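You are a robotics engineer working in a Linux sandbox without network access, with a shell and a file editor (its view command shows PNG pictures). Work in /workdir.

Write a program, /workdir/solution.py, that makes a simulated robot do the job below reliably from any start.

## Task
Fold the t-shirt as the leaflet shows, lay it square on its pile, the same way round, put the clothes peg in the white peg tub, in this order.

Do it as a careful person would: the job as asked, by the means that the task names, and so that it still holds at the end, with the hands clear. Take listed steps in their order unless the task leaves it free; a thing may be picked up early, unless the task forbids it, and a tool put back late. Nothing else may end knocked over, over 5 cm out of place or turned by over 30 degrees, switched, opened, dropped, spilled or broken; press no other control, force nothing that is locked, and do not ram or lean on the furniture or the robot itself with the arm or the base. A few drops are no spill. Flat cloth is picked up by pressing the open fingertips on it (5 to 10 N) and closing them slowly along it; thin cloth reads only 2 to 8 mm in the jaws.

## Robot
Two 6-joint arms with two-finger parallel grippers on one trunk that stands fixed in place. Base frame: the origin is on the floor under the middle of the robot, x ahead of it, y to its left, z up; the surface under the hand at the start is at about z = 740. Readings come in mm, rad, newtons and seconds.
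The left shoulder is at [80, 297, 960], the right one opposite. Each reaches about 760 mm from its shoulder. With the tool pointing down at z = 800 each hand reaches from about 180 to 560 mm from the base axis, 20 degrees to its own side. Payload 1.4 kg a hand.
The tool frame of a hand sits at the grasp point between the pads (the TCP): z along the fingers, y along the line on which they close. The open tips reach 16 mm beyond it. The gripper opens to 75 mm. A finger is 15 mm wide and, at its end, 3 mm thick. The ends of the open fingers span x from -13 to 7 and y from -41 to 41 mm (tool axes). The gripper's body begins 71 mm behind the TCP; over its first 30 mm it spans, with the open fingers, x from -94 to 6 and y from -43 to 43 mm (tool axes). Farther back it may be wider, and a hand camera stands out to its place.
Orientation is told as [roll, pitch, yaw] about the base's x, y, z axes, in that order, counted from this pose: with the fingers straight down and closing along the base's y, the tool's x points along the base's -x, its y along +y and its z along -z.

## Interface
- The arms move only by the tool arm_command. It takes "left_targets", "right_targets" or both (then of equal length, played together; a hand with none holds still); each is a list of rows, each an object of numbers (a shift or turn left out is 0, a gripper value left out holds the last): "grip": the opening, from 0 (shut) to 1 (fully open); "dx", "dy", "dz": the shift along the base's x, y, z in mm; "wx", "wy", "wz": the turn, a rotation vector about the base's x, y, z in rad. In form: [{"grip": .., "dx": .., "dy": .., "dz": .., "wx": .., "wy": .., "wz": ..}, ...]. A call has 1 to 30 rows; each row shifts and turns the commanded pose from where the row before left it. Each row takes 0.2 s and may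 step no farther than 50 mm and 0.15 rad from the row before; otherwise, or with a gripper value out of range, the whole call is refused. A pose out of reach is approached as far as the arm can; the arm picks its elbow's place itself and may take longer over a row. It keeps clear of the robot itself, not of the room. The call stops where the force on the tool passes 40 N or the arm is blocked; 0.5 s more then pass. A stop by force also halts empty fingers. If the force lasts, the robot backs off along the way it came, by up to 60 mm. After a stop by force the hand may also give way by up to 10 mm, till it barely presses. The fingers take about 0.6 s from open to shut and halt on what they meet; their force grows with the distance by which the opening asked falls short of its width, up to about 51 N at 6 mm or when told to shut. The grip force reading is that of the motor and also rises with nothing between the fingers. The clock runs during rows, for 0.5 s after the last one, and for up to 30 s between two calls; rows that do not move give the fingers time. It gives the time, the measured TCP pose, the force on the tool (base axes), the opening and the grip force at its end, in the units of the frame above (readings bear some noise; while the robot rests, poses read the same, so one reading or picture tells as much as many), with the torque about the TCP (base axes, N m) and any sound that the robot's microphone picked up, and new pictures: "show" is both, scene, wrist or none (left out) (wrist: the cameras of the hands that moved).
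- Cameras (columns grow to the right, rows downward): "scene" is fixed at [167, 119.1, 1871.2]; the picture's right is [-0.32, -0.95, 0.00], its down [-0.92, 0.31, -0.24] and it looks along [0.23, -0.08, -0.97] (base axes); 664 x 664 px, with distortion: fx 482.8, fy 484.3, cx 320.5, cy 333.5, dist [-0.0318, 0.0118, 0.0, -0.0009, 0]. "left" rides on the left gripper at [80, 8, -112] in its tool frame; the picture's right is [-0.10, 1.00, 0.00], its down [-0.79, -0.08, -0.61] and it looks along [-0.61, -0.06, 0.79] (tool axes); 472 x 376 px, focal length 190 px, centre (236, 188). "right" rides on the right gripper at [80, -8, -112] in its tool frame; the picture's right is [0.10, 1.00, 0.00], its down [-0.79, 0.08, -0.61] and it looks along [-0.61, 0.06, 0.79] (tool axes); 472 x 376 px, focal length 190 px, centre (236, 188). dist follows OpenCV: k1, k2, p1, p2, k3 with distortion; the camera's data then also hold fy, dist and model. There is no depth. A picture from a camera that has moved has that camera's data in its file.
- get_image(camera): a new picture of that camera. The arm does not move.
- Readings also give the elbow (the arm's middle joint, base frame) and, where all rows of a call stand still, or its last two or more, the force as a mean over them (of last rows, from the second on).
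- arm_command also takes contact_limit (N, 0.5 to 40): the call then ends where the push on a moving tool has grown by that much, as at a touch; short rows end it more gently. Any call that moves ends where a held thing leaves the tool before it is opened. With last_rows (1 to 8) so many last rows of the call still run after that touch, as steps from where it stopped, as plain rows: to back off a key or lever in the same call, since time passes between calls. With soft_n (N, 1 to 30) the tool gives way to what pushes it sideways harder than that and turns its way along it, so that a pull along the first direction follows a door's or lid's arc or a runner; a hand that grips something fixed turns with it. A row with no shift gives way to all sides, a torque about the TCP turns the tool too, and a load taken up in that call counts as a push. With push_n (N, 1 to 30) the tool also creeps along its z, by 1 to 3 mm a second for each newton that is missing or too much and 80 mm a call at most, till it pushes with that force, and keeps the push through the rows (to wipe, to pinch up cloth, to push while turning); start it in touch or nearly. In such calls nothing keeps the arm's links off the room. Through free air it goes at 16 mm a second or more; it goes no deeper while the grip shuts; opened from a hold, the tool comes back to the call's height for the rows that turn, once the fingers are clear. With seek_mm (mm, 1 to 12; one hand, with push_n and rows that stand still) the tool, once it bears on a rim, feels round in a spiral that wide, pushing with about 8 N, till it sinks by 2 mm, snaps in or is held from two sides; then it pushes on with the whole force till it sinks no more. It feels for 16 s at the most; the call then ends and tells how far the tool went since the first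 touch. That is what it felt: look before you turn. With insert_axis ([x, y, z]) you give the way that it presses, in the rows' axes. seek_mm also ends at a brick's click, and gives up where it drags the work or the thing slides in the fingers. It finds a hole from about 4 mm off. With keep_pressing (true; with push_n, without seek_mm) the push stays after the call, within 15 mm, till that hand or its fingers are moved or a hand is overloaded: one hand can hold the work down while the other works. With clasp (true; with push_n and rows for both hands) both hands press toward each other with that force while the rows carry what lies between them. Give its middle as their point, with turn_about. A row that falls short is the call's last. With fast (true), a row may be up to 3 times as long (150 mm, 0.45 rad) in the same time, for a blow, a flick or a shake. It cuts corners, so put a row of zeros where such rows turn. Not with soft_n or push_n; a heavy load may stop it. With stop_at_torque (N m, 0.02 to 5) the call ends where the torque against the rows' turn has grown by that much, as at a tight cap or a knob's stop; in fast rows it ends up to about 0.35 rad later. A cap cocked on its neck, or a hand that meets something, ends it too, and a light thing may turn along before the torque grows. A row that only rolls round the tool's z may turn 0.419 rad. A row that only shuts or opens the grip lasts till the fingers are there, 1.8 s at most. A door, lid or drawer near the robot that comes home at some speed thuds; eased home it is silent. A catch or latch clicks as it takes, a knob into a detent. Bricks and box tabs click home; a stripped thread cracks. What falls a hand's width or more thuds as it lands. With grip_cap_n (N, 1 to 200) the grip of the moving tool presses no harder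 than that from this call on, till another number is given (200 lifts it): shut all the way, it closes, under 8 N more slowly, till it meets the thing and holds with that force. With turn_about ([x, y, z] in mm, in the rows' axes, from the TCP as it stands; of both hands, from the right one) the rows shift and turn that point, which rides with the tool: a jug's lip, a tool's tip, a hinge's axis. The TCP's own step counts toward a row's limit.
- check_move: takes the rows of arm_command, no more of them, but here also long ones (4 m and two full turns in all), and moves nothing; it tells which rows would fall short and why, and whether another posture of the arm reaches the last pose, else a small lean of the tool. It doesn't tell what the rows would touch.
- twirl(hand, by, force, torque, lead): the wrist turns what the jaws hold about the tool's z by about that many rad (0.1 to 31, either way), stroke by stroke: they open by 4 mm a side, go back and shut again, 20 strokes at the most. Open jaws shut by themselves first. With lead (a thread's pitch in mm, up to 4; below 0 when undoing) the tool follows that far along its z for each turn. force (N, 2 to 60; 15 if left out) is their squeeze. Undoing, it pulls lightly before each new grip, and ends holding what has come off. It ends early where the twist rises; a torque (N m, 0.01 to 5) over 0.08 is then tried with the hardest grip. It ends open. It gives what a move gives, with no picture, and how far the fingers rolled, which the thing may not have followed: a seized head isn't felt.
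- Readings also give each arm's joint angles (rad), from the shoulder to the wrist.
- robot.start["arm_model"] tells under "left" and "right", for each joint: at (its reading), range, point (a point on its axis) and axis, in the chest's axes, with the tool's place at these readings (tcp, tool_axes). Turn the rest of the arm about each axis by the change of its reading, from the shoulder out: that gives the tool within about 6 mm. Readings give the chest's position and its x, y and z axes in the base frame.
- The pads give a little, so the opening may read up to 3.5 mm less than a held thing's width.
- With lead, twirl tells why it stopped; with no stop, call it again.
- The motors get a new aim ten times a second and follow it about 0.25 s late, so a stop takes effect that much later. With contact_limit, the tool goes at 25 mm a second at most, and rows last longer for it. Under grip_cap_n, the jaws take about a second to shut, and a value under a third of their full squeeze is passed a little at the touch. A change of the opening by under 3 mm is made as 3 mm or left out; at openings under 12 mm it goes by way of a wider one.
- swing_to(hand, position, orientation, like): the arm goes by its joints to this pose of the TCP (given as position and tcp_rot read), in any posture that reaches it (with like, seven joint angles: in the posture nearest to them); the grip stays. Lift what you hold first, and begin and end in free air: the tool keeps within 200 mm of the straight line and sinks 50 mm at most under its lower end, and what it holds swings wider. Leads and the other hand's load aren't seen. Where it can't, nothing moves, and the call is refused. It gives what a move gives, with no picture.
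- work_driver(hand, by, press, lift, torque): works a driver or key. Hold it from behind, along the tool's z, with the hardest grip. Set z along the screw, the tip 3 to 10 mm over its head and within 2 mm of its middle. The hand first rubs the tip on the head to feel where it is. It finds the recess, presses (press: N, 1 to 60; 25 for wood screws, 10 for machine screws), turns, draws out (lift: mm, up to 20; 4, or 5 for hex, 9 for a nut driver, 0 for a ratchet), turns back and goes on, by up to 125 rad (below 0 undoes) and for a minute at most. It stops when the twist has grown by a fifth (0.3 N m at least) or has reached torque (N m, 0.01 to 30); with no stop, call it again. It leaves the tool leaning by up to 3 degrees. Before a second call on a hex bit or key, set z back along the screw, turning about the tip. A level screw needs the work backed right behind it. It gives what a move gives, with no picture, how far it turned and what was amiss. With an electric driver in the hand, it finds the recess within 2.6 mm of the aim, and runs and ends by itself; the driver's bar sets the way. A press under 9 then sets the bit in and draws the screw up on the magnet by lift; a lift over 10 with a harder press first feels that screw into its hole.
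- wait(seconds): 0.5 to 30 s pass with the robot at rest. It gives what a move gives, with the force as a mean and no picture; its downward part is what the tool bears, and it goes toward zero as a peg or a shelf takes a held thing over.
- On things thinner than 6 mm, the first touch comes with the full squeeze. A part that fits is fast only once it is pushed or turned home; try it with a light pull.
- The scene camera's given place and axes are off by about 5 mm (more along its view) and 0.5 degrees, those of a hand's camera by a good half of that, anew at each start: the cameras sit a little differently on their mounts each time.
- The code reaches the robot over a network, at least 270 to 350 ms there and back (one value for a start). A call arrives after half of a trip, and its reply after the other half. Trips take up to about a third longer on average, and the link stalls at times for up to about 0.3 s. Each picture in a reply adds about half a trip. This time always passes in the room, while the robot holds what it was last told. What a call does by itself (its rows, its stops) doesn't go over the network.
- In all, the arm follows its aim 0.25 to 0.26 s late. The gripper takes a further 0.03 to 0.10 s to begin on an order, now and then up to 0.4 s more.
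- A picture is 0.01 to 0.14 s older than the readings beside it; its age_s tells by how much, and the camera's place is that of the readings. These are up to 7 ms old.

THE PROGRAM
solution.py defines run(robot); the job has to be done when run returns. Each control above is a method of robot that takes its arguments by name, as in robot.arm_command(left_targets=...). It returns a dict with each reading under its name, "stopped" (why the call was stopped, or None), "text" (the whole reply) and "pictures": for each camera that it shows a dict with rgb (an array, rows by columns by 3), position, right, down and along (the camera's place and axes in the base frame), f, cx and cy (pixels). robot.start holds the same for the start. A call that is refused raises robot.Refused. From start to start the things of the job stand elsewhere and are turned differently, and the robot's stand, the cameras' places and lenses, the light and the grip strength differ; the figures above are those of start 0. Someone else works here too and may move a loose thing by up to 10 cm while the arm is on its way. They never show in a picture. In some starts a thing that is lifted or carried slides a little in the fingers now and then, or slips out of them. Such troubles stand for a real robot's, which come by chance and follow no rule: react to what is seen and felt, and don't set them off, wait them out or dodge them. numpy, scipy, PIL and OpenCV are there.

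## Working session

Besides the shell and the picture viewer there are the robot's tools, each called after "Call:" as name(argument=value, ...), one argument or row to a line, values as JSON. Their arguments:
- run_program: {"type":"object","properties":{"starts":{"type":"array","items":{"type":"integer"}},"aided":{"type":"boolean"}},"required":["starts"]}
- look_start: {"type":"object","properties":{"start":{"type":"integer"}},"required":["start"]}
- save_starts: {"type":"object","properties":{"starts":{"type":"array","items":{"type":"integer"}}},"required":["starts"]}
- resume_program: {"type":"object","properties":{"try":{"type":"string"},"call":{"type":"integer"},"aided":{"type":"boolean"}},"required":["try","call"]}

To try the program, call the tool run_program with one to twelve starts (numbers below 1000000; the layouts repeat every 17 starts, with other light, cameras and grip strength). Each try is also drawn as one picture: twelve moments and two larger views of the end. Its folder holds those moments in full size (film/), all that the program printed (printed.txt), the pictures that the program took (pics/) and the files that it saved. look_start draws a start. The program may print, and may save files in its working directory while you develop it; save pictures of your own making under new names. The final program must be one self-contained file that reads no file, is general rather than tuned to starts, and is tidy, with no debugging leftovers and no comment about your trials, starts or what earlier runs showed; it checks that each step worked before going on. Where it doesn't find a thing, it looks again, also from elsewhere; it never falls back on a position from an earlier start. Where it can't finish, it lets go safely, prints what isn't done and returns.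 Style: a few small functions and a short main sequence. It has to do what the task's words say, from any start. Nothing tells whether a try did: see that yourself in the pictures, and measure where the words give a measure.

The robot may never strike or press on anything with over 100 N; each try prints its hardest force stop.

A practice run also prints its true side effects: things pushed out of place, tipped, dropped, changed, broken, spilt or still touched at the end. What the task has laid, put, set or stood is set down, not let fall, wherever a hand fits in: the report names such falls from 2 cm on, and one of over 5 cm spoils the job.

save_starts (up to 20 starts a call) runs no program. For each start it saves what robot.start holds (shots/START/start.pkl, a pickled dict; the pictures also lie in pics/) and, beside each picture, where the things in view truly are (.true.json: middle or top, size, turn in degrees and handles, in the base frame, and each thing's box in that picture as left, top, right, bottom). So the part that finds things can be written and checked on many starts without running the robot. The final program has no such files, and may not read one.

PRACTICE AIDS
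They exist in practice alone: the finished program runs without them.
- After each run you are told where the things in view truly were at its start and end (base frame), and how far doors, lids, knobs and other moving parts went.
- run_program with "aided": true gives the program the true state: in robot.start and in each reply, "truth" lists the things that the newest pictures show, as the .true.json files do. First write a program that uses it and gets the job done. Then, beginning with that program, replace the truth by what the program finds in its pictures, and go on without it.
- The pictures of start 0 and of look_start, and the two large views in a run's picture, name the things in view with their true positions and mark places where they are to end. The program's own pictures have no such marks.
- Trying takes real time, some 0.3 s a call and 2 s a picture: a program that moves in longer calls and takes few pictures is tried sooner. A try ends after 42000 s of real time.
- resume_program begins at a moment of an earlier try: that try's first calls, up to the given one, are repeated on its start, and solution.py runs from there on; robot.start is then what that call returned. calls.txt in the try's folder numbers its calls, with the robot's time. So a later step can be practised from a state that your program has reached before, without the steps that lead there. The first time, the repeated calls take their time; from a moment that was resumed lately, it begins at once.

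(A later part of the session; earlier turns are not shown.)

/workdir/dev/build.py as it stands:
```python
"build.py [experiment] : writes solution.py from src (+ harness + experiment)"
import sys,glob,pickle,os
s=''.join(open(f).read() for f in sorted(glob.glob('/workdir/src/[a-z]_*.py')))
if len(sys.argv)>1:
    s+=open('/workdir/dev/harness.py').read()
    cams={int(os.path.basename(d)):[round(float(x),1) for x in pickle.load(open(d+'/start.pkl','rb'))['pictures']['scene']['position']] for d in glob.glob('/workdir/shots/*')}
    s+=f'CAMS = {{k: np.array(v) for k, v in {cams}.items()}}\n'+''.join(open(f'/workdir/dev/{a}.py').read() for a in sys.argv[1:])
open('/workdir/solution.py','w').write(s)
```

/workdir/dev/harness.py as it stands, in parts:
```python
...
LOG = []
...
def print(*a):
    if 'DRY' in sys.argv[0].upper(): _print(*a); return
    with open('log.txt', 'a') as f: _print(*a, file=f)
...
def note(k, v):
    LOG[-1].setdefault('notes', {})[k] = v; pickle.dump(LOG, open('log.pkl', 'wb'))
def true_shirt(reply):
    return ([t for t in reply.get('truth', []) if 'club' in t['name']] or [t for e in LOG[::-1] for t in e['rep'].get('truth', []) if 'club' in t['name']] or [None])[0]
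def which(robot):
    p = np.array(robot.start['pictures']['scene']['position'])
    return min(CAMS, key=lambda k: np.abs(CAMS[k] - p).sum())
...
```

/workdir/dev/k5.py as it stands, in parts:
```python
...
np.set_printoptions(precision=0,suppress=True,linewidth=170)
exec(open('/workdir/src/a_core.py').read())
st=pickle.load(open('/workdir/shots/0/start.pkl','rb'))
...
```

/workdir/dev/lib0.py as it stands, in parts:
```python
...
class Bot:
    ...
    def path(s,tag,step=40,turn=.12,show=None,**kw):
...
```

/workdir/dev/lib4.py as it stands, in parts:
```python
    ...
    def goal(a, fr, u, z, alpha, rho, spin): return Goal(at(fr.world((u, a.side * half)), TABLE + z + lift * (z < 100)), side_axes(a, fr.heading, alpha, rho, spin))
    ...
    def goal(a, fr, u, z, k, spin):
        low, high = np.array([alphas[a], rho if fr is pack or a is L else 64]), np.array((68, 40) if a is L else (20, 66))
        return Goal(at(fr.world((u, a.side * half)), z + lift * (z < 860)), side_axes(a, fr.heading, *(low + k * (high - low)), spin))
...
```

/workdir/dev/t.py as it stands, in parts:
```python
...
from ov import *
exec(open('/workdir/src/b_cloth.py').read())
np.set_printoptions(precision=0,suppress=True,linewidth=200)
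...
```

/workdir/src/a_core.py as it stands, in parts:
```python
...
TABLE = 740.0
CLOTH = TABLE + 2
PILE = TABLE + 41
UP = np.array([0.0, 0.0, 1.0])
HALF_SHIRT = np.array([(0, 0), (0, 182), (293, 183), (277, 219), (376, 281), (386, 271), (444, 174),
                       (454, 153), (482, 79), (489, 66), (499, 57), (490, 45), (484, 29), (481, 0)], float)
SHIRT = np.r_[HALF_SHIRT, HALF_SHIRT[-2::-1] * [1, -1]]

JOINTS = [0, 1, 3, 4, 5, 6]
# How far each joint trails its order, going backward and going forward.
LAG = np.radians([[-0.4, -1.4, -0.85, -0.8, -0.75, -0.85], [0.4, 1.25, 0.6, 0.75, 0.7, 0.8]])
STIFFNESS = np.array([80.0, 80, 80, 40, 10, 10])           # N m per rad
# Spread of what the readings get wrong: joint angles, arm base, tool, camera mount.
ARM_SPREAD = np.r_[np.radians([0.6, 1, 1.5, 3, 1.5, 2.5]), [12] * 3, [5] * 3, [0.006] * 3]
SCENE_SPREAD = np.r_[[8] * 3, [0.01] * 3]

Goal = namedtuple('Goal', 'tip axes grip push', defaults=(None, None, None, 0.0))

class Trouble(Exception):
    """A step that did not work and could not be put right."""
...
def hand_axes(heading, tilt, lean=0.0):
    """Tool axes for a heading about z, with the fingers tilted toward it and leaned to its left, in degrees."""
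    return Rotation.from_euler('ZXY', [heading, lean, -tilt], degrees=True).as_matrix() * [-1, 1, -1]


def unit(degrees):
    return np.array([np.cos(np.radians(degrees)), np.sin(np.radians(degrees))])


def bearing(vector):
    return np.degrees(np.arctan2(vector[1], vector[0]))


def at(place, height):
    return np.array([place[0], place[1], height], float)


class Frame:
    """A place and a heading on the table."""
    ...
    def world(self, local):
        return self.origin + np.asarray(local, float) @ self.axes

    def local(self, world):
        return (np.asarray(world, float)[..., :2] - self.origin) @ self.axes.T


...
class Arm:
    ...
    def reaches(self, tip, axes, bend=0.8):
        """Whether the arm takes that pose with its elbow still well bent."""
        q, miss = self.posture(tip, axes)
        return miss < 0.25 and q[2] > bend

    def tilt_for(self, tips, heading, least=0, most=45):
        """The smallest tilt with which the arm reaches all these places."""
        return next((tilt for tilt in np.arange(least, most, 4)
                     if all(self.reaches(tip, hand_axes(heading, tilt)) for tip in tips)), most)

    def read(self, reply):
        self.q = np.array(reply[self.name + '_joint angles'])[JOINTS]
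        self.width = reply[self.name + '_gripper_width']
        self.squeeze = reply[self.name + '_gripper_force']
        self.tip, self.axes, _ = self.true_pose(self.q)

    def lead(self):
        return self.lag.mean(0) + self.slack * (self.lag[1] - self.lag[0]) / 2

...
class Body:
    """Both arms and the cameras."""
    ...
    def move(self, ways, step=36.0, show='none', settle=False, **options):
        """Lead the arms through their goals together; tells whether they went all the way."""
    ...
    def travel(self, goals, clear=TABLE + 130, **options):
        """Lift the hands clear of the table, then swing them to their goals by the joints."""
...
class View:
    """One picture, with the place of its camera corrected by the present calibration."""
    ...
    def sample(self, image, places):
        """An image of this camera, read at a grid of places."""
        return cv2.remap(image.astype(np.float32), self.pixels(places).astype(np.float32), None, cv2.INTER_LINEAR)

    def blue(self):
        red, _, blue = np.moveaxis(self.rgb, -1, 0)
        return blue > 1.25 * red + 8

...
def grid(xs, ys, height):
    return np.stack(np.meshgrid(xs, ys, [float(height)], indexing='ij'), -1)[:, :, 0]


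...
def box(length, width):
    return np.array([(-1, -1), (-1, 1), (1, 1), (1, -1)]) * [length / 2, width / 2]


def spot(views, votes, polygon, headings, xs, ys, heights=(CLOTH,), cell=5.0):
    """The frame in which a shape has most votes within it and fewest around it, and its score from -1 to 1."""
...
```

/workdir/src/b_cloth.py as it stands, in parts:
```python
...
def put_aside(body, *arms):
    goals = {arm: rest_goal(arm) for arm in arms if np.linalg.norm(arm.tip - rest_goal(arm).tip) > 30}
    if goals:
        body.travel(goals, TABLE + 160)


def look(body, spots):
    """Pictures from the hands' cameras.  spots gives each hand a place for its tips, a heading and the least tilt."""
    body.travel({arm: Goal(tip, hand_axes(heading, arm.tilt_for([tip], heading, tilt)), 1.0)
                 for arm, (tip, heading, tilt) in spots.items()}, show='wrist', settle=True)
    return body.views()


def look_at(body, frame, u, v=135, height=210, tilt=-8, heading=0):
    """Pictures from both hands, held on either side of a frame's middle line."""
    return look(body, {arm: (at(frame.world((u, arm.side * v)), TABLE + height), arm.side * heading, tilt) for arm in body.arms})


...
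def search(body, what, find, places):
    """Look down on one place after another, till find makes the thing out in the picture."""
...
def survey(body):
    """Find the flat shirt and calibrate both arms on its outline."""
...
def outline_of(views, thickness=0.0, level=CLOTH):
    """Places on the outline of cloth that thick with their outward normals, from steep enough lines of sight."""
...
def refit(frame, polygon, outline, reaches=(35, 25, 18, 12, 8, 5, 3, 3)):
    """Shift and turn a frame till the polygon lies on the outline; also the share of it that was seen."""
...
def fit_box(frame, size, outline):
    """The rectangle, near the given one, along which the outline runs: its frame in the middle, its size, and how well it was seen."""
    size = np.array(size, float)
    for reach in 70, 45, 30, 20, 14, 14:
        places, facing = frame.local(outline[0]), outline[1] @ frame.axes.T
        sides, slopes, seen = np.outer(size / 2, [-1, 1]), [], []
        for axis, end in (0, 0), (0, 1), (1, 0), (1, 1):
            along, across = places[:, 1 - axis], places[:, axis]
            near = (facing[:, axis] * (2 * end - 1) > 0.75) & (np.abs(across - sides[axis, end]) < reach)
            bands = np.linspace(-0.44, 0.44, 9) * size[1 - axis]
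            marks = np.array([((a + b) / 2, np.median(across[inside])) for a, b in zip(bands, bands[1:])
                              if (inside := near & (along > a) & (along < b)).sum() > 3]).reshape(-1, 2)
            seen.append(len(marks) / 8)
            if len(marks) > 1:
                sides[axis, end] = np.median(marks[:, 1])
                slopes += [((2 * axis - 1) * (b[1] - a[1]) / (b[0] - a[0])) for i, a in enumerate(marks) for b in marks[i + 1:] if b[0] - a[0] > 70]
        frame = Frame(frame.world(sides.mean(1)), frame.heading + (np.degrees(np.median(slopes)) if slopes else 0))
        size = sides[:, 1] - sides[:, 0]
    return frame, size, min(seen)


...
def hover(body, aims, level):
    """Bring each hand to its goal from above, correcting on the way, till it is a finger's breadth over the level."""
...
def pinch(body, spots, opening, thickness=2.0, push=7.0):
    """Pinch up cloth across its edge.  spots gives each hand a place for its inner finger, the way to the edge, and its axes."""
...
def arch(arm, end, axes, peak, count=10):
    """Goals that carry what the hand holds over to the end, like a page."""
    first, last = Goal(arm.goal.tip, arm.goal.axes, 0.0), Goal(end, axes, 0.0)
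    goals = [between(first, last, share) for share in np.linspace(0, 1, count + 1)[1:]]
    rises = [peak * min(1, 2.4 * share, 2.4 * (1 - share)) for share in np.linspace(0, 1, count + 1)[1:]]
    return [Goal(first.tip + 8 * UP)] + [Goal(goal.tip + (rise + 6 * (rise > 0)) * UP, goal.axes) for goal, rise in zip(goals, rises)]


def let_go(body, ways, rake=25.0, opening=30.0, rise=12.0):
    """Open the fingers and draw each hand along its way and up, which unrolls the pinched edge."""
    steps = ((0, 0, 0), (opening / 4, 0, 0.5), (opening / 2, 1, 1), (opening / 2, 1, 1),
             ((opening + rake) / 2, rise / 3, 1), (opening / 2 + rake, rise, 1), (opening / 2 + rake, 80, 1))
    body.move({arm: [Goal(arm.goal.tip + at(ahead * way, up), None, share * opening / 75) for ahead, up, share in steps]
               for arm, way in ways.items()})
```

```bash
cd /workdir; cat > src/c_shirt.py <<'E'


# ---------------------------------------------------------------- folding

def flip_in(body, arm, shirt, fold, lying, point, out, bite, peak, least, lift=0):
    """Pinch a point of the shirt's edge, whose part lies in the given frame, and turn it over the fold line."""
    inner, inward = point - bite * out, -arm.side * shirt.axes[1]
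    place = lying.world(inner)
    end = at(shirt.world((inner[0], arm.side * (2 * fold + 8) - inner[1])), TABLE + 12 + lift)
    first, last = lying.heading + bearing(out) - arm.side * 90, shirt.heading - bearing(out) + arm.side * 90
    tilt = arm.tilt_for([end + at(30 * inward, 10)], last, least)
    start = arm.tilt_for([at(lying.world(point), height) for height in (CLOTH, CLOTH + 60)], first, max(least, tilt - 20))
    put_aside(body, *(other for other in body.arms if other is not arm))
    pinch(body, {arm: (place, out @ lying.axes, hand_axes(first, start))}, bite + 4)
    body.move({arm: arch(arm, end, hand_axes(last, max(tilt, start - 10)), peak * (abs(inner[1]) - fold))}, step=40, settle=True)
    held = arm.holds(0.8)
    let_go(body, {arm: inward}, 25, 26 if lift else 30, 15 if lift else 12)
    return held


def find_sleeve(body, arm, shirt):
    """The frame in which the pattern's sleeve lies on the real one, which the first flip has drawn along."""
    side = arm.side
    guess = Frame(Frame(shirt.world((305, side * 225)), shirt.heading + side * 10).world((-340, -side * 245)), shirt.heading + side * 10)
    outline = outline_of(look(body, {arm: (at(shirt.world((330, side * 225)), TABLE + 170), 0, -5)}))
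    return refit(guess, (SLEEVE * [1, side])[::side], outline)[0]


def fold_side(body, arm, shirt, fold):
    """Turn one side in along v = fold: first by its lower edge, then by the cuff of its sleeve."""
    mirror = np.array([1, arm.side])
    edge = (shirt, (60, 182) * mirror, (0, 1) * mirror)
    cuff = ((376, 281) - 35 * unit(32)) * mirror, unit(122) * mirror
    if not (any(flip_in(body, arm, shirt, fold, *edge, bite, 0.7, -25) for bite in (36, 40, 44))
            and any(flip_in(body, arm, shirt, fold, find_sleeve(body, arm, shirt), *cuff, bite, 0.8, 0, 6 * (arm.side < 0))
                    for bite in (35, 39, 43))):
        raise Trouble(f'the {arm.name} side of the t-shirt could not be picked up')


def measure_strip(body, strip, length=480):
    """The middle and size of the shirt with both sides in."""
    views = look_at(body, strip, -150, tilt=-12) + look_at(body, strip, min(90, 520 - strip.origin[0]))
    strip, size, seen = fit_box(strip, (length, WIDTH), outline_of(views, 16))
    if seen < 0.4 or abs(size[1] - WIDTH) > 35:
        raise Trouble('the sides of the t-shirt did not stay in')
    return strip, size


def fold_sides(body, shirt):
    """Sides and sleeves in; the second fold makes up for where the first has come to lie."""
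    fold_side(body, body.left, shirt, WIDTH / 2 - 1)
    views = look_at(body, shirt, 90, tilt=-12) + look_at(body, shirt, 330)
    shirt, _ = refit(shirt, SHIRT[len(HALF_SHIRT) - 5:], outline_of(views))
    places, facing = outline_of(views, 12)
    across = shirt.local(places)[facing @ shirt.axes[1] > 0.8, 1]
    edge = np.median(np.r_[WIDTH / 2, across[np.abs(across - WIDTH / 2) < 35]])
    fold_side(body, body.right, shirt, np.clip(WIDTH - 1 - edge, 96, 110))
    return measure_strip(body, Frame(shirt.world((240, 0)), shirt.heading))


def make_room(body, strip, size):
    """Slide the strip to where both hands can work at its hem."""
    hem = strip.world((-size[0] / 2, 0))
    shift = np.array([max(HEM_X - hem[0], 0), min(10 - hem[1], -15)])
    if shift[0] < 10 and shift[1] > -25:
        return strip, size
    aims = {}
    for arm in body.arms:
        tip, heading = at(strip.world((40, arm.side * 78)), TABLE + 5), -arm.side * 35
        aims[arm] = Goal(tip, hand_axes(heading, arm.tilt_for([tip + at(shift, 0), tip + 60 * UP], heading, 20)), 0.25)
    hover(body, aims, TABLE + 18)
    body.move({arm: [aim, Goal(push=4), Goal(push=4), Goal(aim.tip + at(shift, 0), push=4), Goal(push=4),
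                     Goal(aim.tip + at(shift, 15)), Goal(aim.tip + at(shift, 55))] for arm, aim in aims.items()}, step=18)
    return measure_strip(body, Frame(strip.origin + shift, strip.heading), size[0])


def holding(arm, frame, u, v, height, slant, tilt, lean=0):
    """The goal of a hand at its side of a frame's middle line, its jaws slanted off that line, the nearer one leaned down."""
    return Goal(at(frame.world((u, arm.side * v)), height), hand_axes(frame.heading - arm.side * (90 + slant), tilt, arm.side * lean))


def pinch_end(body, end, v, bite, poses, thickness, least):
    """Pinch both corners of the near end, deeper each time, till the jaws hold that much cloth; tells how deep."""
    body.travel({arm: holding(arm, end, 90, v + 25, TABLE + 150, *poses[arm][:2]) for arm in body.arms})
    empty, bites = body.arms, {}
    for more in 0, 5, 10:
        bites.update({arm: bite + more for arm in empty})
        spots = {arm: (end.world((bites[arm], arm.side * v)), -unit(end.heading - arm.side * poses[arm][0]),
                       holding(arm, end, 0, 0, 0, *poses[arm]).axes) for arm in empty}
        slant = max(poses[arm][0] for arm in empty)
        pinch(body, spots, unit(slant) @ (bite, WIDTH / 2 - v - 6) + 6 + 1.4 * more, thickness, 8 + more / 5)
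        body.move({arm: [Goal(arm.goal.tip + 10 * UP), Goal()] for arm in empty})
        empty = [arm for arm in empty if not arm.holds(least)]
        if not empty:
            return np.mean(list(bites.values()))
        let_go(body, {arm: spots[arm][1] for arm in empty}, 0, 30, 14)
    raise Trouble('the end of the t-shirt could not be picked up')


def fold_hem(body, strip, size):
    """Hem up to the collar.  Lifting the hem draws the collar nearer, so it is looked for on the way."""
    hem, v = Frame(strip.world((-size[0] / 2, 0)), strip.heading), size[1] / 2 - 26
    bite = pinch_end(body, hem, v, 27, {arm: (0, 30, 7) for arm in body.arms}, 2, 2.2)
    back, v = 200 - hem.origin[0], v + 7
    way = (bite, 60, 7), (back + 35, 170, 8), (back, 240, 15), (back + 90, 215, 8), (back + 180, 150, 0)
    body.move({arm: [holding(arm, hem, u, v, TABLE + height, 0, 30, lean) for u, height, lean in way] for arm in body.arms},
              step=38, show='wrist', settle=True)
    outline = outline_of(body.views())
    neck, seen = max((refit(Frame(hem.world((-drawn, 0)), hem.heading), NECK, outline) for drawn in (90, 130, 170, 210, 250)),
                     key=lambda fit: fit[1])
    if seen < 0.3 or not all(arm.holds(0.8) for arm in body.arms):
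        raise Trouble('the hem could not be brought up to the collar')
    top = Frame(neck.world((490, 0)), hem.heading + np.degrees(hem.local(neck.world((490, 0)))[1] / 400))
    u = LAND - bite
    leans = {arm: next((lean for lean in range(-15, 45, 5) if arm.reaches(*holding(arm, top, u + 35, v, TABLE + 34, 0, 30, lean)[:2])), 45)
             for arm in body.arms}
    body.move({arm: [holding(arm, top, u - ahead, v, TABLE + height, 0, 30, lean) for ahead, height in ((35, 74), (0, 24))]
               for arm, lean in leans.items()}, step=26, settle=True)
    let_go(body, {arm: top.axes[0] for arm in body.arms}, 35)
    return Frame(top.world((-120, 0)), top.heading)


# ---------------------------------------------------------------- from the table to the pile

def measure_pack(body, pack, spread=15):
    """The middle and size of the folded shirt on the table, and its outline."""
    views = []
    for u, tilt in (-70, -12), (40, -8), (-10, -12), (90, -8):
        views += look_at(body, Frame(pack.origin, 0), u, tilt=tilt)
        guess, score = spot(views, View.cloth_votes, box(240, WIDTH), pack.heading + np.arange(-spread, spread + 1, 5),
                            pack.origin[0] + [-110, 110], pack.origin[1] + [-110, 110], [TABLE + 8])
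        outline = outline_of(views, 18)
        found, size, seen = fit_box(guess, (240, WIDTH), outline)
        if len(views) > 2 and score > 0.6 and seen > 0.6:
            return found, size
    raise Trouble('the folded t-shirt was not found')


def swivel(body, pack, target):
    """Press on the middle of the pack and turn it to the target, a little too far at first since it trails the hand."""
    arm, other = body.arms if pack.origin[1] > -10 else body.arms[::-1]
    angle = target.heading - pack.heading
    angle += np.sign(angle) * TRAIL[abs(angle) > 90]
    first = bearing(pack.origin - arm.base) - angle / 2
    start, finish = at(pack.origin, TABLE + 8), at(target.origin, TABLE + 8)
    put_aside(body, other)
    hover(body, {arm: Goal(start, hand_axes(first, 0), 1.0)}, TABLE + 28)
    body.move({arm: [Goal(start), Goal(push=SPIN_PUSH / 2), Goal(push=SPIN_PUSH)]}, step=14)
    way = [Goal(start + share * (finish - start), hand_axes(first + share * angle, 0), None, SPIN_PUSH) for share in (0.25, 0.5, 0.75, 1)]
    body.move({arm: way + [Goal(None, hand_axes(first + angle - np.sign(angle) * UNTWIST, 0), None, SPIN_PUSH), Goal(finish + 12 * UP), Goal(finish + 90 * UP)]}, step=42)


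def turn_round(body, pack):
    """Turn the pack on the table till its collar end is nearest, so that it lies the right way round once turned over."""
    target = Frame((410, np.clip(pack.origin[1], -90, 60)), -15)
    swivel(body, Frame(pack.origin, pack.heading + SPIN), target)
    for again in True, True, False:
        pack, size = measure_pack(body, target, 45)
        if abs(pack.heading - target.heading) < 16 and pack.origin[0] > 375:
            return pack, size
        if again:
            swivel(body, pack, target)
    raise Trouble('the folded t-shirt could not be turned round')


def pile_in(views):
    pile, score = spot(views, View.cloth_votes, box(*PILE_SIZE), range(-30, 31, 5), (250, 500), (230, 640), [PILE - 8])
    return pile if score > 0.5 else None


def measure_pile(body, pile, top):
    """The middle and size of the pile's outline, and where the print on its top lies."""
    put_aside(body, body.right)
    views = [view for u in (-40, 75) for view in look(body, {body.left: (at(pile.world((u, 0)), top + 215), 0, -8)})]
    pile, size, seen = fit_box(pile, PILE_SIZE, outline_of(views, 6, top - 12))
    places = grid(np.arange(-100, 100.0, 2), np.arange(-70, 70.0, 2), top)
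    printed = views[0].sample(~views[0].blue(), np.dstack([pile.world(places[..., :2]), places[..., 2]])) > 0.5
    printed &= places[..., 0] < 45
    return pile, size, places[printed, :2].mean(0) if seen > 0.5 and printed.sum() > 100 else None


def find_pile(body):
    """The pile's frame, with u toward the collar."""
    for places in [(360, 400), (360, 300)], [(380, 520), (300, 400), (450, 400)]:
        pile, size, printed = measure_pile(body, search(body, 'the pile', pile_in, places), PILE)
        if printed is not None and printed[0] < 0 and np.abs(size - PILE_SIZE).max() < 30:
            return pile
    raise Trouble('no pile with its collars away from the robot was found')


def within_reach(arm, pile, u, v):
    """The frame nearest to the pile's in which the right hand reaches its corner, and the tilt that it needs there."""
    for short in range(0, 120, 4):
        frame = Frame(pile.origin - short * unit(PULL[0]), pile.heading - short * PULL[1])
        for tilt in range(50, 73, 4) if not short else [72]:
            if arm.reaches(*holding(arm, frame, u, v, PILE + 17, -30, tilt, RIGHT_LEAN)[:2], 0.62):
                return frame, tilt, short
    raise Trouble('the pile is out of reach')


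def lay_on_pile(body, pack, size, pile):
    """Lift the pack by its collar end and lay it on the pile from the near edge on, which turns it over."""
    left, right = body.arms
    end, v = Frame(pack.world((-size[0] / 2, 0)), pack.heading), size[1] / 2 - INSET
    frame, far_tilt, short = within_reach(right, pile, size[0] / 2 - BITE + AHEAD, v + APART)
    bite = pinch_end(body, end, v, BITE, {left: LEFT_POSE, right: RIGHT_POSE}, 24, LEAST)
    span, u, v = size[0] - bite, size[0] / 2 - bite + AHEAD, v + APART
    near = max(-112, 196 - frame.origin[0])
    left_tilt = left.tilt_for([at(frame.world((u + 50, v)), PILE + 25)], frame.heading - 70, 10)
    poses = {left: [LEFT_POSE, (0, 25, 0), (-20, left_tilt, 0)], right: [RIGHT_POSE, (5, 66, 0), (-30, far_tilt, RIGHT_LEAN)]}

    def way(arm, frame, *steps):
        """Goals from steps of u, height and the way from the pinching pose (0) by the hanging one (1) to the last (2)."""
        return [holding(arm, frame, u, v, height, *(np.interp(stage, (0, 1, 2), values) for values in zip(*poses[arm])))
                for u, height, stage in steps]

    top = PILE + span + 38
    body.move({arm: way(arm, end, (bite, TABLE + 45, 0), (bite + 20, TABLE + 130, 0.4), (bite + 70, TABLE + 215, 0.8), (bite + 80, top, 1))
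               + way(arm, frame, (near + 50, top, 1), (near, top - 10, 1), (near, top - 10, 1)) for arm in body.arms}, step=36, show='both')
    if not all(arm.holds(LEAST - 1) for arm in body.arms):
        print('the grip on the t-shirt has slipped')
    reach = u - near
    body.move({arm: way(arm, frame, (near + 17, PILE + span - 5, 1.05), (near + 0.4 * reach, PILE + 142, 1.4),
                        (near + 0.72 * reach, PILE + 84, 1.8), (u - 22, PILE + 48, 2)) for arm in body.arms}, step=30, settle=True)
    for back, height in (8, 30), (0, 17):
        body.move({arm: way(arm, frame, (u - back, PILE + height, 2)) for arm in body.arms}, step=12, settle=True, show='both')
    outward = {arm: unit(frame.heading - arm.side * poses[arm][2][0]) for arm in body.arms}
    if short:
        let_go(body, {right: outward.pop(right)}, RAKE, 24)
        body.move({left: way(left, pile, (u + 2, PILE + 22, 2), (u + 4, PILE + 17, 2))}, step=14, settle=True, show='both')
    let_go(body, outward, RAKE, 24)
E
cat > src/d_peg.py <<'E'


# ---------------------------------------------------------------- the peg

def peg_in(views, height=TABLE + 9):
    """The frame of the red peg, along its length."""
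    xs, ys = np.arange(150, 700, 1.5), np.arange(-600, 660, 1.5)
    for view in views:
        red = np.uint8(view.sample(view.red(), grid(xs, ys, height)) > 0.5)
        count, labels = cv2.connectedComponents(cv2.dilate(red, np.ones((7, 7), np.uint8)))
        for label in range(1, count):
            rows, columns = np.nonzero(red * (labels == label))
            if len(rows) > 150:
                places = np.c_[xs[rows], ys[columns]]
                peg = Frame(places.mean(0), bearing(np.linalg.eigh(np.cov(places.T))[1][:, 1]))
                low, high = np.percentile(peg.local(places), [1, 99], axis=0)
                if 55 < high[0] - low[0] < 100 and 10 < high[1] - low[1] < 42:
                    return Frame(peg.world(((low[0] + high[0]) / 2, 0)), peg.heading)
    return None


def tub_in(views):
    """The frame of the white tub, along its length."""
    shape, heights = box(125, 85), [TABLE + 4, TABLE + 31]
    tub, _ = spot(views, View.white_votes, shape, range(0, 180, 10), (250, 720), (100, 650), heights)
    tub, score = spot(views, View.white_votes, shape, tub.heading + np.arange(-9, 10, 3),
                      tub.origin[0] + np.array([-12, 12]), tub.origin[1] + np.array([-12, 12]), heights, 2.0)
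    return tub if score > TUB_SCORE else None


def pose_along(arm, thing, height):
    """The goal over a thing with the jaws across its length, leaning no more than the arm needs to reach it."""
    outward = bearing(thing.origin - arm.base)
    off = (thing.heading - outward + 90) % 180 - 90
    sideways = abs(off) > 40
    for slope in range(0, 41, 3):
        axes = hand_axes(outward + off, slope * (not sideways), -np.sign(off) * slope * sideways)
        if all(arm.reaches(at(thing.origin, height + above), axes) for above in (0, 60)):
            break
    return Goal(at(thing.origin, height), axes)


def pick_peg(body, peg):
    """Grip the peg with the nearer hand; tells that hand, or None if the peg is not in it."""
    arm, other = body.arms if peg.origin[1] > -40 else body.arms[::-1]
    put_aside(body, other)
    aim = pose_along(arm, peg, TABLE + 5)
    body.travel({arm: Goal(aim.tip + 110 * UP, aim.axes, 0.65)}, show='wrist', settle=True)
    for height in 60, 35:
        peg = peg_in(body.views())
        if peg is None or np.linalg.norm(peg.origin - aim.tip[:2]) > 25:
            return None
        aim = pose_along(arm, peg, TABLE + 5)
        body.move({arm: [Goal(aim.tip + (height + 12) * UP, aim.axes), Goal(aim.tip + height * UP)]}, step=25, show='wrist', settle=True)
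    body.move({arm: [Goal(aim.tip + 14 * UP)]}, step=12, settle=True)
    body.move({arm: [aim]}, step=8, settle=True)
    body.move({arm: [Goal(grip=0.0), Goal(), Goal(), Goal()]}, grip_cap_n=18)
    body.move({arm: [Goal(aim.tip + 50 * UP)]}, step=20)
    if arm.holds(8):
        return arm
    body.move({arm: [Goal(grip=0.65), Goal(aim.tip + 110 * UP)]})
    return None


def set_down(body, arm, aim):
    """Lower the peg till it rests, let go and back off."""
    hover(body, {arm: Goal(aim.tip, aim.axes, 0.0)}, aim.tip[2] - 4)
    body.move({arm: [aim, Goal(push=1.0), Goal(push=1.0)]}, step=8)
    body.move({arm: [Goal(None, None, (arm.width + 14) / 75), Goal(), Goal(aim.tip - 45 * aim.axes[:, 2]), Goal(aim.tip + 110 * UP)]}, step=20)


def drop_off(body, arm, tub):
    """Set the peg down: the right hand where the left can take it, the left hand in the tub, which it looks at first."""
    if arm is body.right:
        return set_down(body, arm, pose_along(arm, Frame(HANDOVER, 0), TABLE + 5))
    for _ in range(3):
        aim = pose_along(arm, tub, TABLE + 13)
        body.travel({arm: Goal(aim.tip + 130 * UP - at(45 * aim.axes[:2, 0], 0), aim.axes)}, show='wrist', settle=True)
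        seen = tub_in(body.views())
        if seen is not None and np.linalg.norm(seen.origin - tub.origin) < 20:
            return set_down(body, arm, pose_along(arm, Frame(seen.origin + 4 * unit(bearing(seen.origin - arm.base)), seen.heading), TABLE + 13))
        tub = seen or tub
    return set_down(body, arm, pose_along(arm, Frame(HANDOVER, 0), TABLE + 5))


def stow_peg(body):
    """Put the peg in the tub, looking for it anew after each move."""
    places = [(400, -250), (380, -60), (330, -400), (400, 120), (540, 380), (520, -200), (520, 40), (300, 250)]
    for _ in range(8):
        peg = search(body, 'the clothes peg', peg_in, places)
        tub = search(body, 'the peg tub', tub_in, [(570, 380), (560, 270), (530, 500), (470, 380), (560, 160)]) if peg.origin[1] > -40 else None
        if tub and np.all(np.abs(tub.local(peg.world([(-30, 0), (30, 0)]))) < (62, 42)):
            return
        arm = pick_peg(body, peg)
        if arm:
            drop_off(body, arm, tub)
        places.insert(0, (body.left if tub else body.right).tip[:2])
    raise Trouble('the clothes peg could not be put in the tub')
E
cat > src/e_main.py <<'E'


# ---------------------------------------------------------------- the job

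def check_laid(body, pile):
    """Look at the pile again, and tell if the shirt does not lie square on it."""
    whole, size, printed = measure_pile(body, pile, PILE + 20)
    if printed is None:
        raise Trouble('the t-shirt does not lie face up on its pile')
    if np.any(np.abs(pile.local(whole.origin)) + (size - PILE_SIZE) / 2 > 18):
        print('Not done: the t-shirt lies on its pile, but not square.')


def finish(body):
    """Lower whatever the hands still hold, let go, and take them clear."""
    full = [arm for arm in body.arms if arm.grip == 0]
    if full:
        body.move({arm: [Goal(at(arm.tip, TABLE + 25))] for arm in full}, step=20, contact_limit=8)
        body.move({arm: [Goal(grip=0.5), Goal(), Goal(arm.tip + 80 * UP)] for arm in full})
    put_aside(body, *body.arms)


def run(robot):
    body = Body(robot)
    left_to_do = ['fold the t-shirt', 'lay it on its pile', 'put the peg in the tub']
    try:
        strip, size = fold_sides(body, survey(body))
        pack, _ = measure_pack(body, fold_hem(body, *make_room(body, strip, size)))
        left_to_do.pop(0)
        pack, size = turn_round(body, pack)
        pile = find_pile(body)
        lay_on_pile(body, pack, size, pile)
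        check_laid(body, pile)
        left_to_do.pop(0)
        stow_peg(body)
    except (Trouble, robot.Refused) as trouble:
        print(f'Not done: {", ".join(left_to_do)} ({trouble}).')
    finish(body)
E
python - <<'E'
p='/workdir/src/a_core.py';s=open(p).read()
s=s.replace('''SHIRT = np.r_[HALF_SHIRT, HALF_SHIRT[-2::-1] * [1, -1]]
''','''SHIRT = np.r_[HALF_SHIRT, HALF_SHIRT[-2::-1] * [1, -1]]
SLEEVE = np.r_[HALF_SHIRT[2:6], [(420, 214)]]
NECK = np.r_[[(474, 100)], SHIRT[8:19], [(474, -100)]]
WIDTH = 208.0
PILE_SIZE = np.array([244.0, 215.0])
HANDOVER = (340, 20)
HEM_X, LAND, TRAIL, UNTWIST, SPIN, SPIN_PUSH = 262, 0, (12, 22), 8, 180, 3.0
INSET, BITE, APART, AHEAD, RAKE, LEAST = 29, 30, 6, -2, 35, 4.0
LEFT_POSE, RIGHT_POSE, RIGHT_LEAN, PULL = (20, 10, 12), (35, 42, 12), -25, (65, 0.1)
TUB_SCORE = 0.45
''')
s=s.replace('''    def lead(self):''','''    def holds(self, least):
        """Whether the jaws press on something at least that thick."""
        return self.width > least and self.squeeze > 3.5

    def lead(self):''')
open(p,'w').write(s)
p='/workdir/src/b_cloth.py';s=open(p).read()
s=s.replace("return frame, size, min(seen)","return frame, size, min(seen[:1] + seen[2:])").replace("its size, and how well it was seen.","its size, and the share seen of its near end and sides.")
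open(p,'w').write(s)
E
python -c "
import sys;sys.path.insert(0,'src');from a_core import *;print(NECK.tolist(),SLEEVE.tolist())"
```

```text
[[474.0, 100.0], [482.0, 79.0], [489.0, 66.0], [499.0, 57.0], [490.0, 45.0], [484.0, 29.0], [481.0, 0.0], [484.0, -29.0], [490.0, -45.0], [499.0, -57.0], [489.0, -66.0], [482.0, -79.0], [474.0, -100.0]] [[293.0, 183.0], [277.0, 219.0], [376.0, 281.0], [386.0, 271.0], [420.0, 214.0]]
```

```bash
cd /workdir; python - <<'E'
p='/workdir/src/c_shirt.py';s=open(p).read()
s=s.replace("(bite, WIDTH / 2 - v - 6)","(bite, WIDTH / 2 - v)")
s=s.replace('''    leans = {arm: next((lean for lean in range(-15, 45, 5) if arm.reaches(*holding(arm, top, u + 35, v, TABLE + 34, 0, 30, lean)[:2])), 45)
             for arm in body.arms}
''','''    leans = {arm: lean_for(arm, -15, top, u + 35, v, TABLE + 34, 0, 30) for arm in body.arms}
''')
s=s.replace('''def pinch_end(''','''def lean_for(arm, least, *hold):
    """The least lean with which the arm reaches that hold."""
    return next((lean for lean in range(least, 45, 5) if arm.reaches(*holding(arm, *hold, lean)[:2])), 45)


def pinch_end(''')
s=s.replace('''    left_tilt = left.tilt_for([at(frame.world((u + 50, v)), PILE + 25)], frame.heading - 70, 10)
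    poses = {left: [LEFT_POSE, (0, 25, 0), (-20, left_tilt, 0)],''','''    left_lean = lean_for(left, -10, pile, u + 45, v + 15, PILE + 28, -20, 10)
    poses = {left: [LEFT_POSE, (0, 25, 0), (-20, 10, left_lean)],''')
open(p,'w').write(s)
p='/workdir/src/a_core.py';s=open(p).read()
s=s.replace("(12, 22), 8, 180, 3.0","(12, 22), 8, -180, 3.0")
open(p,'w').write(s)
p='/workdir/src/d_peg.py';s=open(p).read()
s=s.replace('''    for height in 60, 35:
        peg = peg_in(body.views())
        if peg is None or np.linalg.norm(peg.origin - aim.tip[:2]) > 25:
            return None
        aim = pose_along(arm, peg, TABLE + 5)
        body.move({arm: [Goal(aim.tip + (height + 12) * UP, aim.axes), Goal(aim.tip + height * UP)]}, step=25, show='wrist', settle=True)
    body.move({arm: [Goal(aim.tip + 14 * UP)]}, step=12, settle=True)
''','''    for height, show in (45, 'wrist'), (16, 'none'):
        peg = peg_in(body.views())
        if peg is None or np.linalg.norm(peg.origin - aim.tip[:2]) > 25:
            return None
        aim = pose_along(arm, peg, TABLE + 5)
        body.move({arm: [Goal(aim.tip + (height + 12) * UP, aim.axes), Goal(aim.tip + height * UP)]}, step=20, show=show, settle=True)
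''').replace("(250, 720), (100, 650)","(250, 690), (100, 650)")
open(p,'w').write(s)
E
cat > dev/h2.py <<'E'
def wrap(name, after=None, before=None):
    f = globals()[name]
    def g(*a, **k):
        if before: before(*a, **k)
        r = f(*a, **k)
        if after: after(r, *a, **k)
        return r
    globals()[name] = g
def truth_of(body, word):
    for rep in [e['rep'] for e in LOG[::-1]] + [body.robot.start]:
        t = [t for t in rep.get('truth', []) if word in t['name']]
        if t: return max(t, key=lambda t: (t.get('centre') or t['top'])[2])
def tell(body):
    t = true_shirt(body.reply)
    if t: print('   truth', [np.array(t[k]).astype(int).tolist() for k in ('corners', 'top_z', 'neck', 'own_corners') if k in t])
FAKE = lambda body: type(body.robot).__name__ == 'Fake'
def _survey(shirt, body):
    global CONV, BODY
    BODY = body; t0 = true_shirt(body.robot.start); print('shirt', shirt.origin, shirt.heading); note('shirt0', (shirt.origin, shirt.heading))
    if t0: T = Frame((t0['own_corners'][0][0], t0['neck'][1]), 0); CONV = lambda p: shirt.world(T.local(p))
wrap('survey', _survey)
def _found(word):
    def f(r, views, *a):
        t = truth_of(BODY, word)
        print('   see', word, r and (r.origin, round(r.heading, 1)), 'true', t and (CONV(t.get('centre') or t['top']), t['yaw']))
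    return f
wrap('peg_in', _found('clothes')); wrap('tub_in', _found('tub')); wrap('pile_in', _found('folded'))
def _pile(r, body, pile, top):
    t = truth_of(body, 'folded'); print('   pile', r[0].origin, round(r[0].heading, 1), r[1], r[2], 'true', t and (CONV(t['centre']), t['yaw'] + 90)); note('pilefit', (r[0].origin, r[0].heading, r[1]))
wrap('measure_pile', _pile)
def _strip(r, body, *a): print('   strip', r[0].origin, round(r[0].heading, 1), r[1]); note('strip', (r[0].origin, r[0].heading, r[1]))
wrap('measure_strip', _strip)
def _pack(r, body, *a): print('   pack', r[0].origin, round(r[0].heading, 1), r[1]); note('pack', (r[0].origin, r[0].heading, r[1])); tell(body)
wrap('measure_pack', _pack)
wrap('within_reach', lambda r, *a: print('   short', r[1:]))
_spot = spot
def spot(*a, **k):
    r = _spot(*a, **k); print('     spot', a[1].__name__, r[0].origin, r[0].heading, round(r[1], 2)); return r
PILES = {0: (339, 411, 2), 1: (363, 326, 14), 2: (323, 381, -10), 3: (375, 496, -2), 4: (363, 389, 7), 5: (316, 416, -3), 6: (309, 500, 2), 7: (374, 308, 1), 8: (383, 349, 2),
         9: (369, 339, 6), 10: (319, 402, 4), 11: (378, 400, 2), 12: (360, 295, 8), 13: (378, 459, -2), 14: (333, 454, 9), 15: (316, 404, -7), 16: (359, 338, 7)}
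E
cat > dev/q1.py <<'E'
def air_pinch(body, end, v, bite, poses, thickness, least):
    body.travel({arm: holding(arm, end, 90, v + 25, TABLE + 150, *poses[arm][:2]) for arm in body.arms})
    hover(body, {arm: holding(arm, end, bite - 18, v + 10, TABLE + 5, *poses[arm])._replace(grip=.6) for arm in body.arms}, TABLE + 14)
    body.move({arm: [holding(arm, end, bite, v, TABLE + 32, *poses[arm])._replace(grip=0.)] for arm in body.arms}, show='both', settle=True)
    print('   q', [np.degrees(a.q) for a in body.arms])
    return bite
def closing(body):
    for kind in 'aaabbbccc':
        body.move({a: [Goal(grip=35 / 75), Goal()] for a in body.arms})
        def rows(a):
            t = a.goal.tip; d = np.array([0, 1., 0])
            if kind == 'a': return [Goal(t + d * (35 - o) / 2, None, o / 75) for o in (30, 25, 20, 15, 10, 5, 0)] + [Goal()] * 2
            if kind == 'b': return [Goal(t + d * (35 - o) / 2, None, o / 75) for o in (30, 25, 20, 15, 10, 10)] + [Goal(grip=0.), Goal(), Goal()]
            return [Goal(t + d * (35 - o) / 2, None, o / 75) for o in (30, 24, 18, 12, 0)] + [Goal()] * 2
        body.move({a: rows(a) for a in body.arms}); print('   closing', kind, [(a.width, a.squeeze) for a in body.arms])
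        body.move({a: [Goal(a.goal.tip - [0, 14, 0])] for a in body.arms})
def run(robot):
    global pinch_end, RIGHT_LEAN, RIGHT_POSE
    body = Body(robot); shirt = survey(body); n = which(robot)
    RIGHT_LEAN = (-10, -25, -45)[n % 3]
    if not FAKE(body): closing(body)
    pinch_end = air_pinch
    try:
        pile = Frame(PILES[n][:2], PILES[n][2]) if FAKE(body) else find_pile(body)
        lay_on_pile(body, Frame((400, np.clip(shirt.origin[1] - 20, -90, 10)), (-25, -15, 0)[n % 3]), np.array([230., 208]), pile)
        if not FAKE(body): stow_peg(body)
    except Trouble as t: print('not done', t)
    finish(body)
E
python dev/build.py h2 q1; python dev/dry.py 0 1 2 3 6 12 2>&1 | awk '/==|!!!|short|   q|Error|Trace|File|not done/{print;next} {split($0,a,"miss \\[");split(a[2],b,"]");n=split(b[1],c," ");m=0;for(i=1;i<=n;i++){v=c[i]<0?-c[i]:c[i];if(v>m)m=v}; if(m>6)print}' | cut -c1-170
```

```text
== start 0
   short (62, 0)
   q [array([  33.1,   21.2,  127.3,   21.8,   77.5, -101.9]), array([ 41.2,  18.7, 142.3, -14.5,  60.6, -54.4])]
== time 49.80000000000001
== start 1
   short (66, 0)
   q [array([ 50. ,  31. , 111.7,  23.1,  83.5, -75.3]), array([ 15.7,  15. , 143.2,  13.7,  47.2, -95.8])]
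== time 47.80000000000001
== start 2
   short (50, 0)
   q [array([ 51. ,  25.6, 120.9,  18.1,  87.5, -59.7]), array([  18.8,   24.5,  128.3,   30.3,   46.7, -112.1])]
== time 49.000000000000014
== start 3
   short (72, 48)
   q [array([  33.4,   21.5,  126.8,   21.9,   77.5, -101.6]), array([ 40.7,  18.6, 142.5, -14.3,  60.2, -54.9])]
== time 54.2
== start 6
   short (72, 36)
   q [array([  33.1,   21.2,  127.2,   21.8,   77.4, -101.9]), array([ 41.2,  18.7, 142.4, -14.5,  60.5, -54.5])]
== time 54.20000000000001
== start 12
   short (50, 0)
   q [array([ 46.2,  31.6, 110.5,  25.5,  80.2, -88.8]), array([ 21.9,  10.6, 151.6,  -3.9,  51.4, -75. ])]
== time 47.80000000000001
```

```bash
cd /workdir; python - <<'E'
p='/workdir/src/c_shirt.py';s=open(p).read()
s=s.replace('''    target = Frame((410, np.clip(pack.origin[1], -90, 60)), -15)
''','''    y = np.clip(0, pack.origin[1] - 30, pack.origin[1] + 50)
    target = Frame((410, y), -18 + y / 8)
''').replace("- target.heading) < 16","- target.heading) < 15")
open(p,'w').write(s)
E
sed -i 's/(-25, -15, 0)\[n % 3\]/(-28, -18, -8)[n % 3]/' dev/q1.py; python dev/build.py h2 q1
```

```text
(no output)
```

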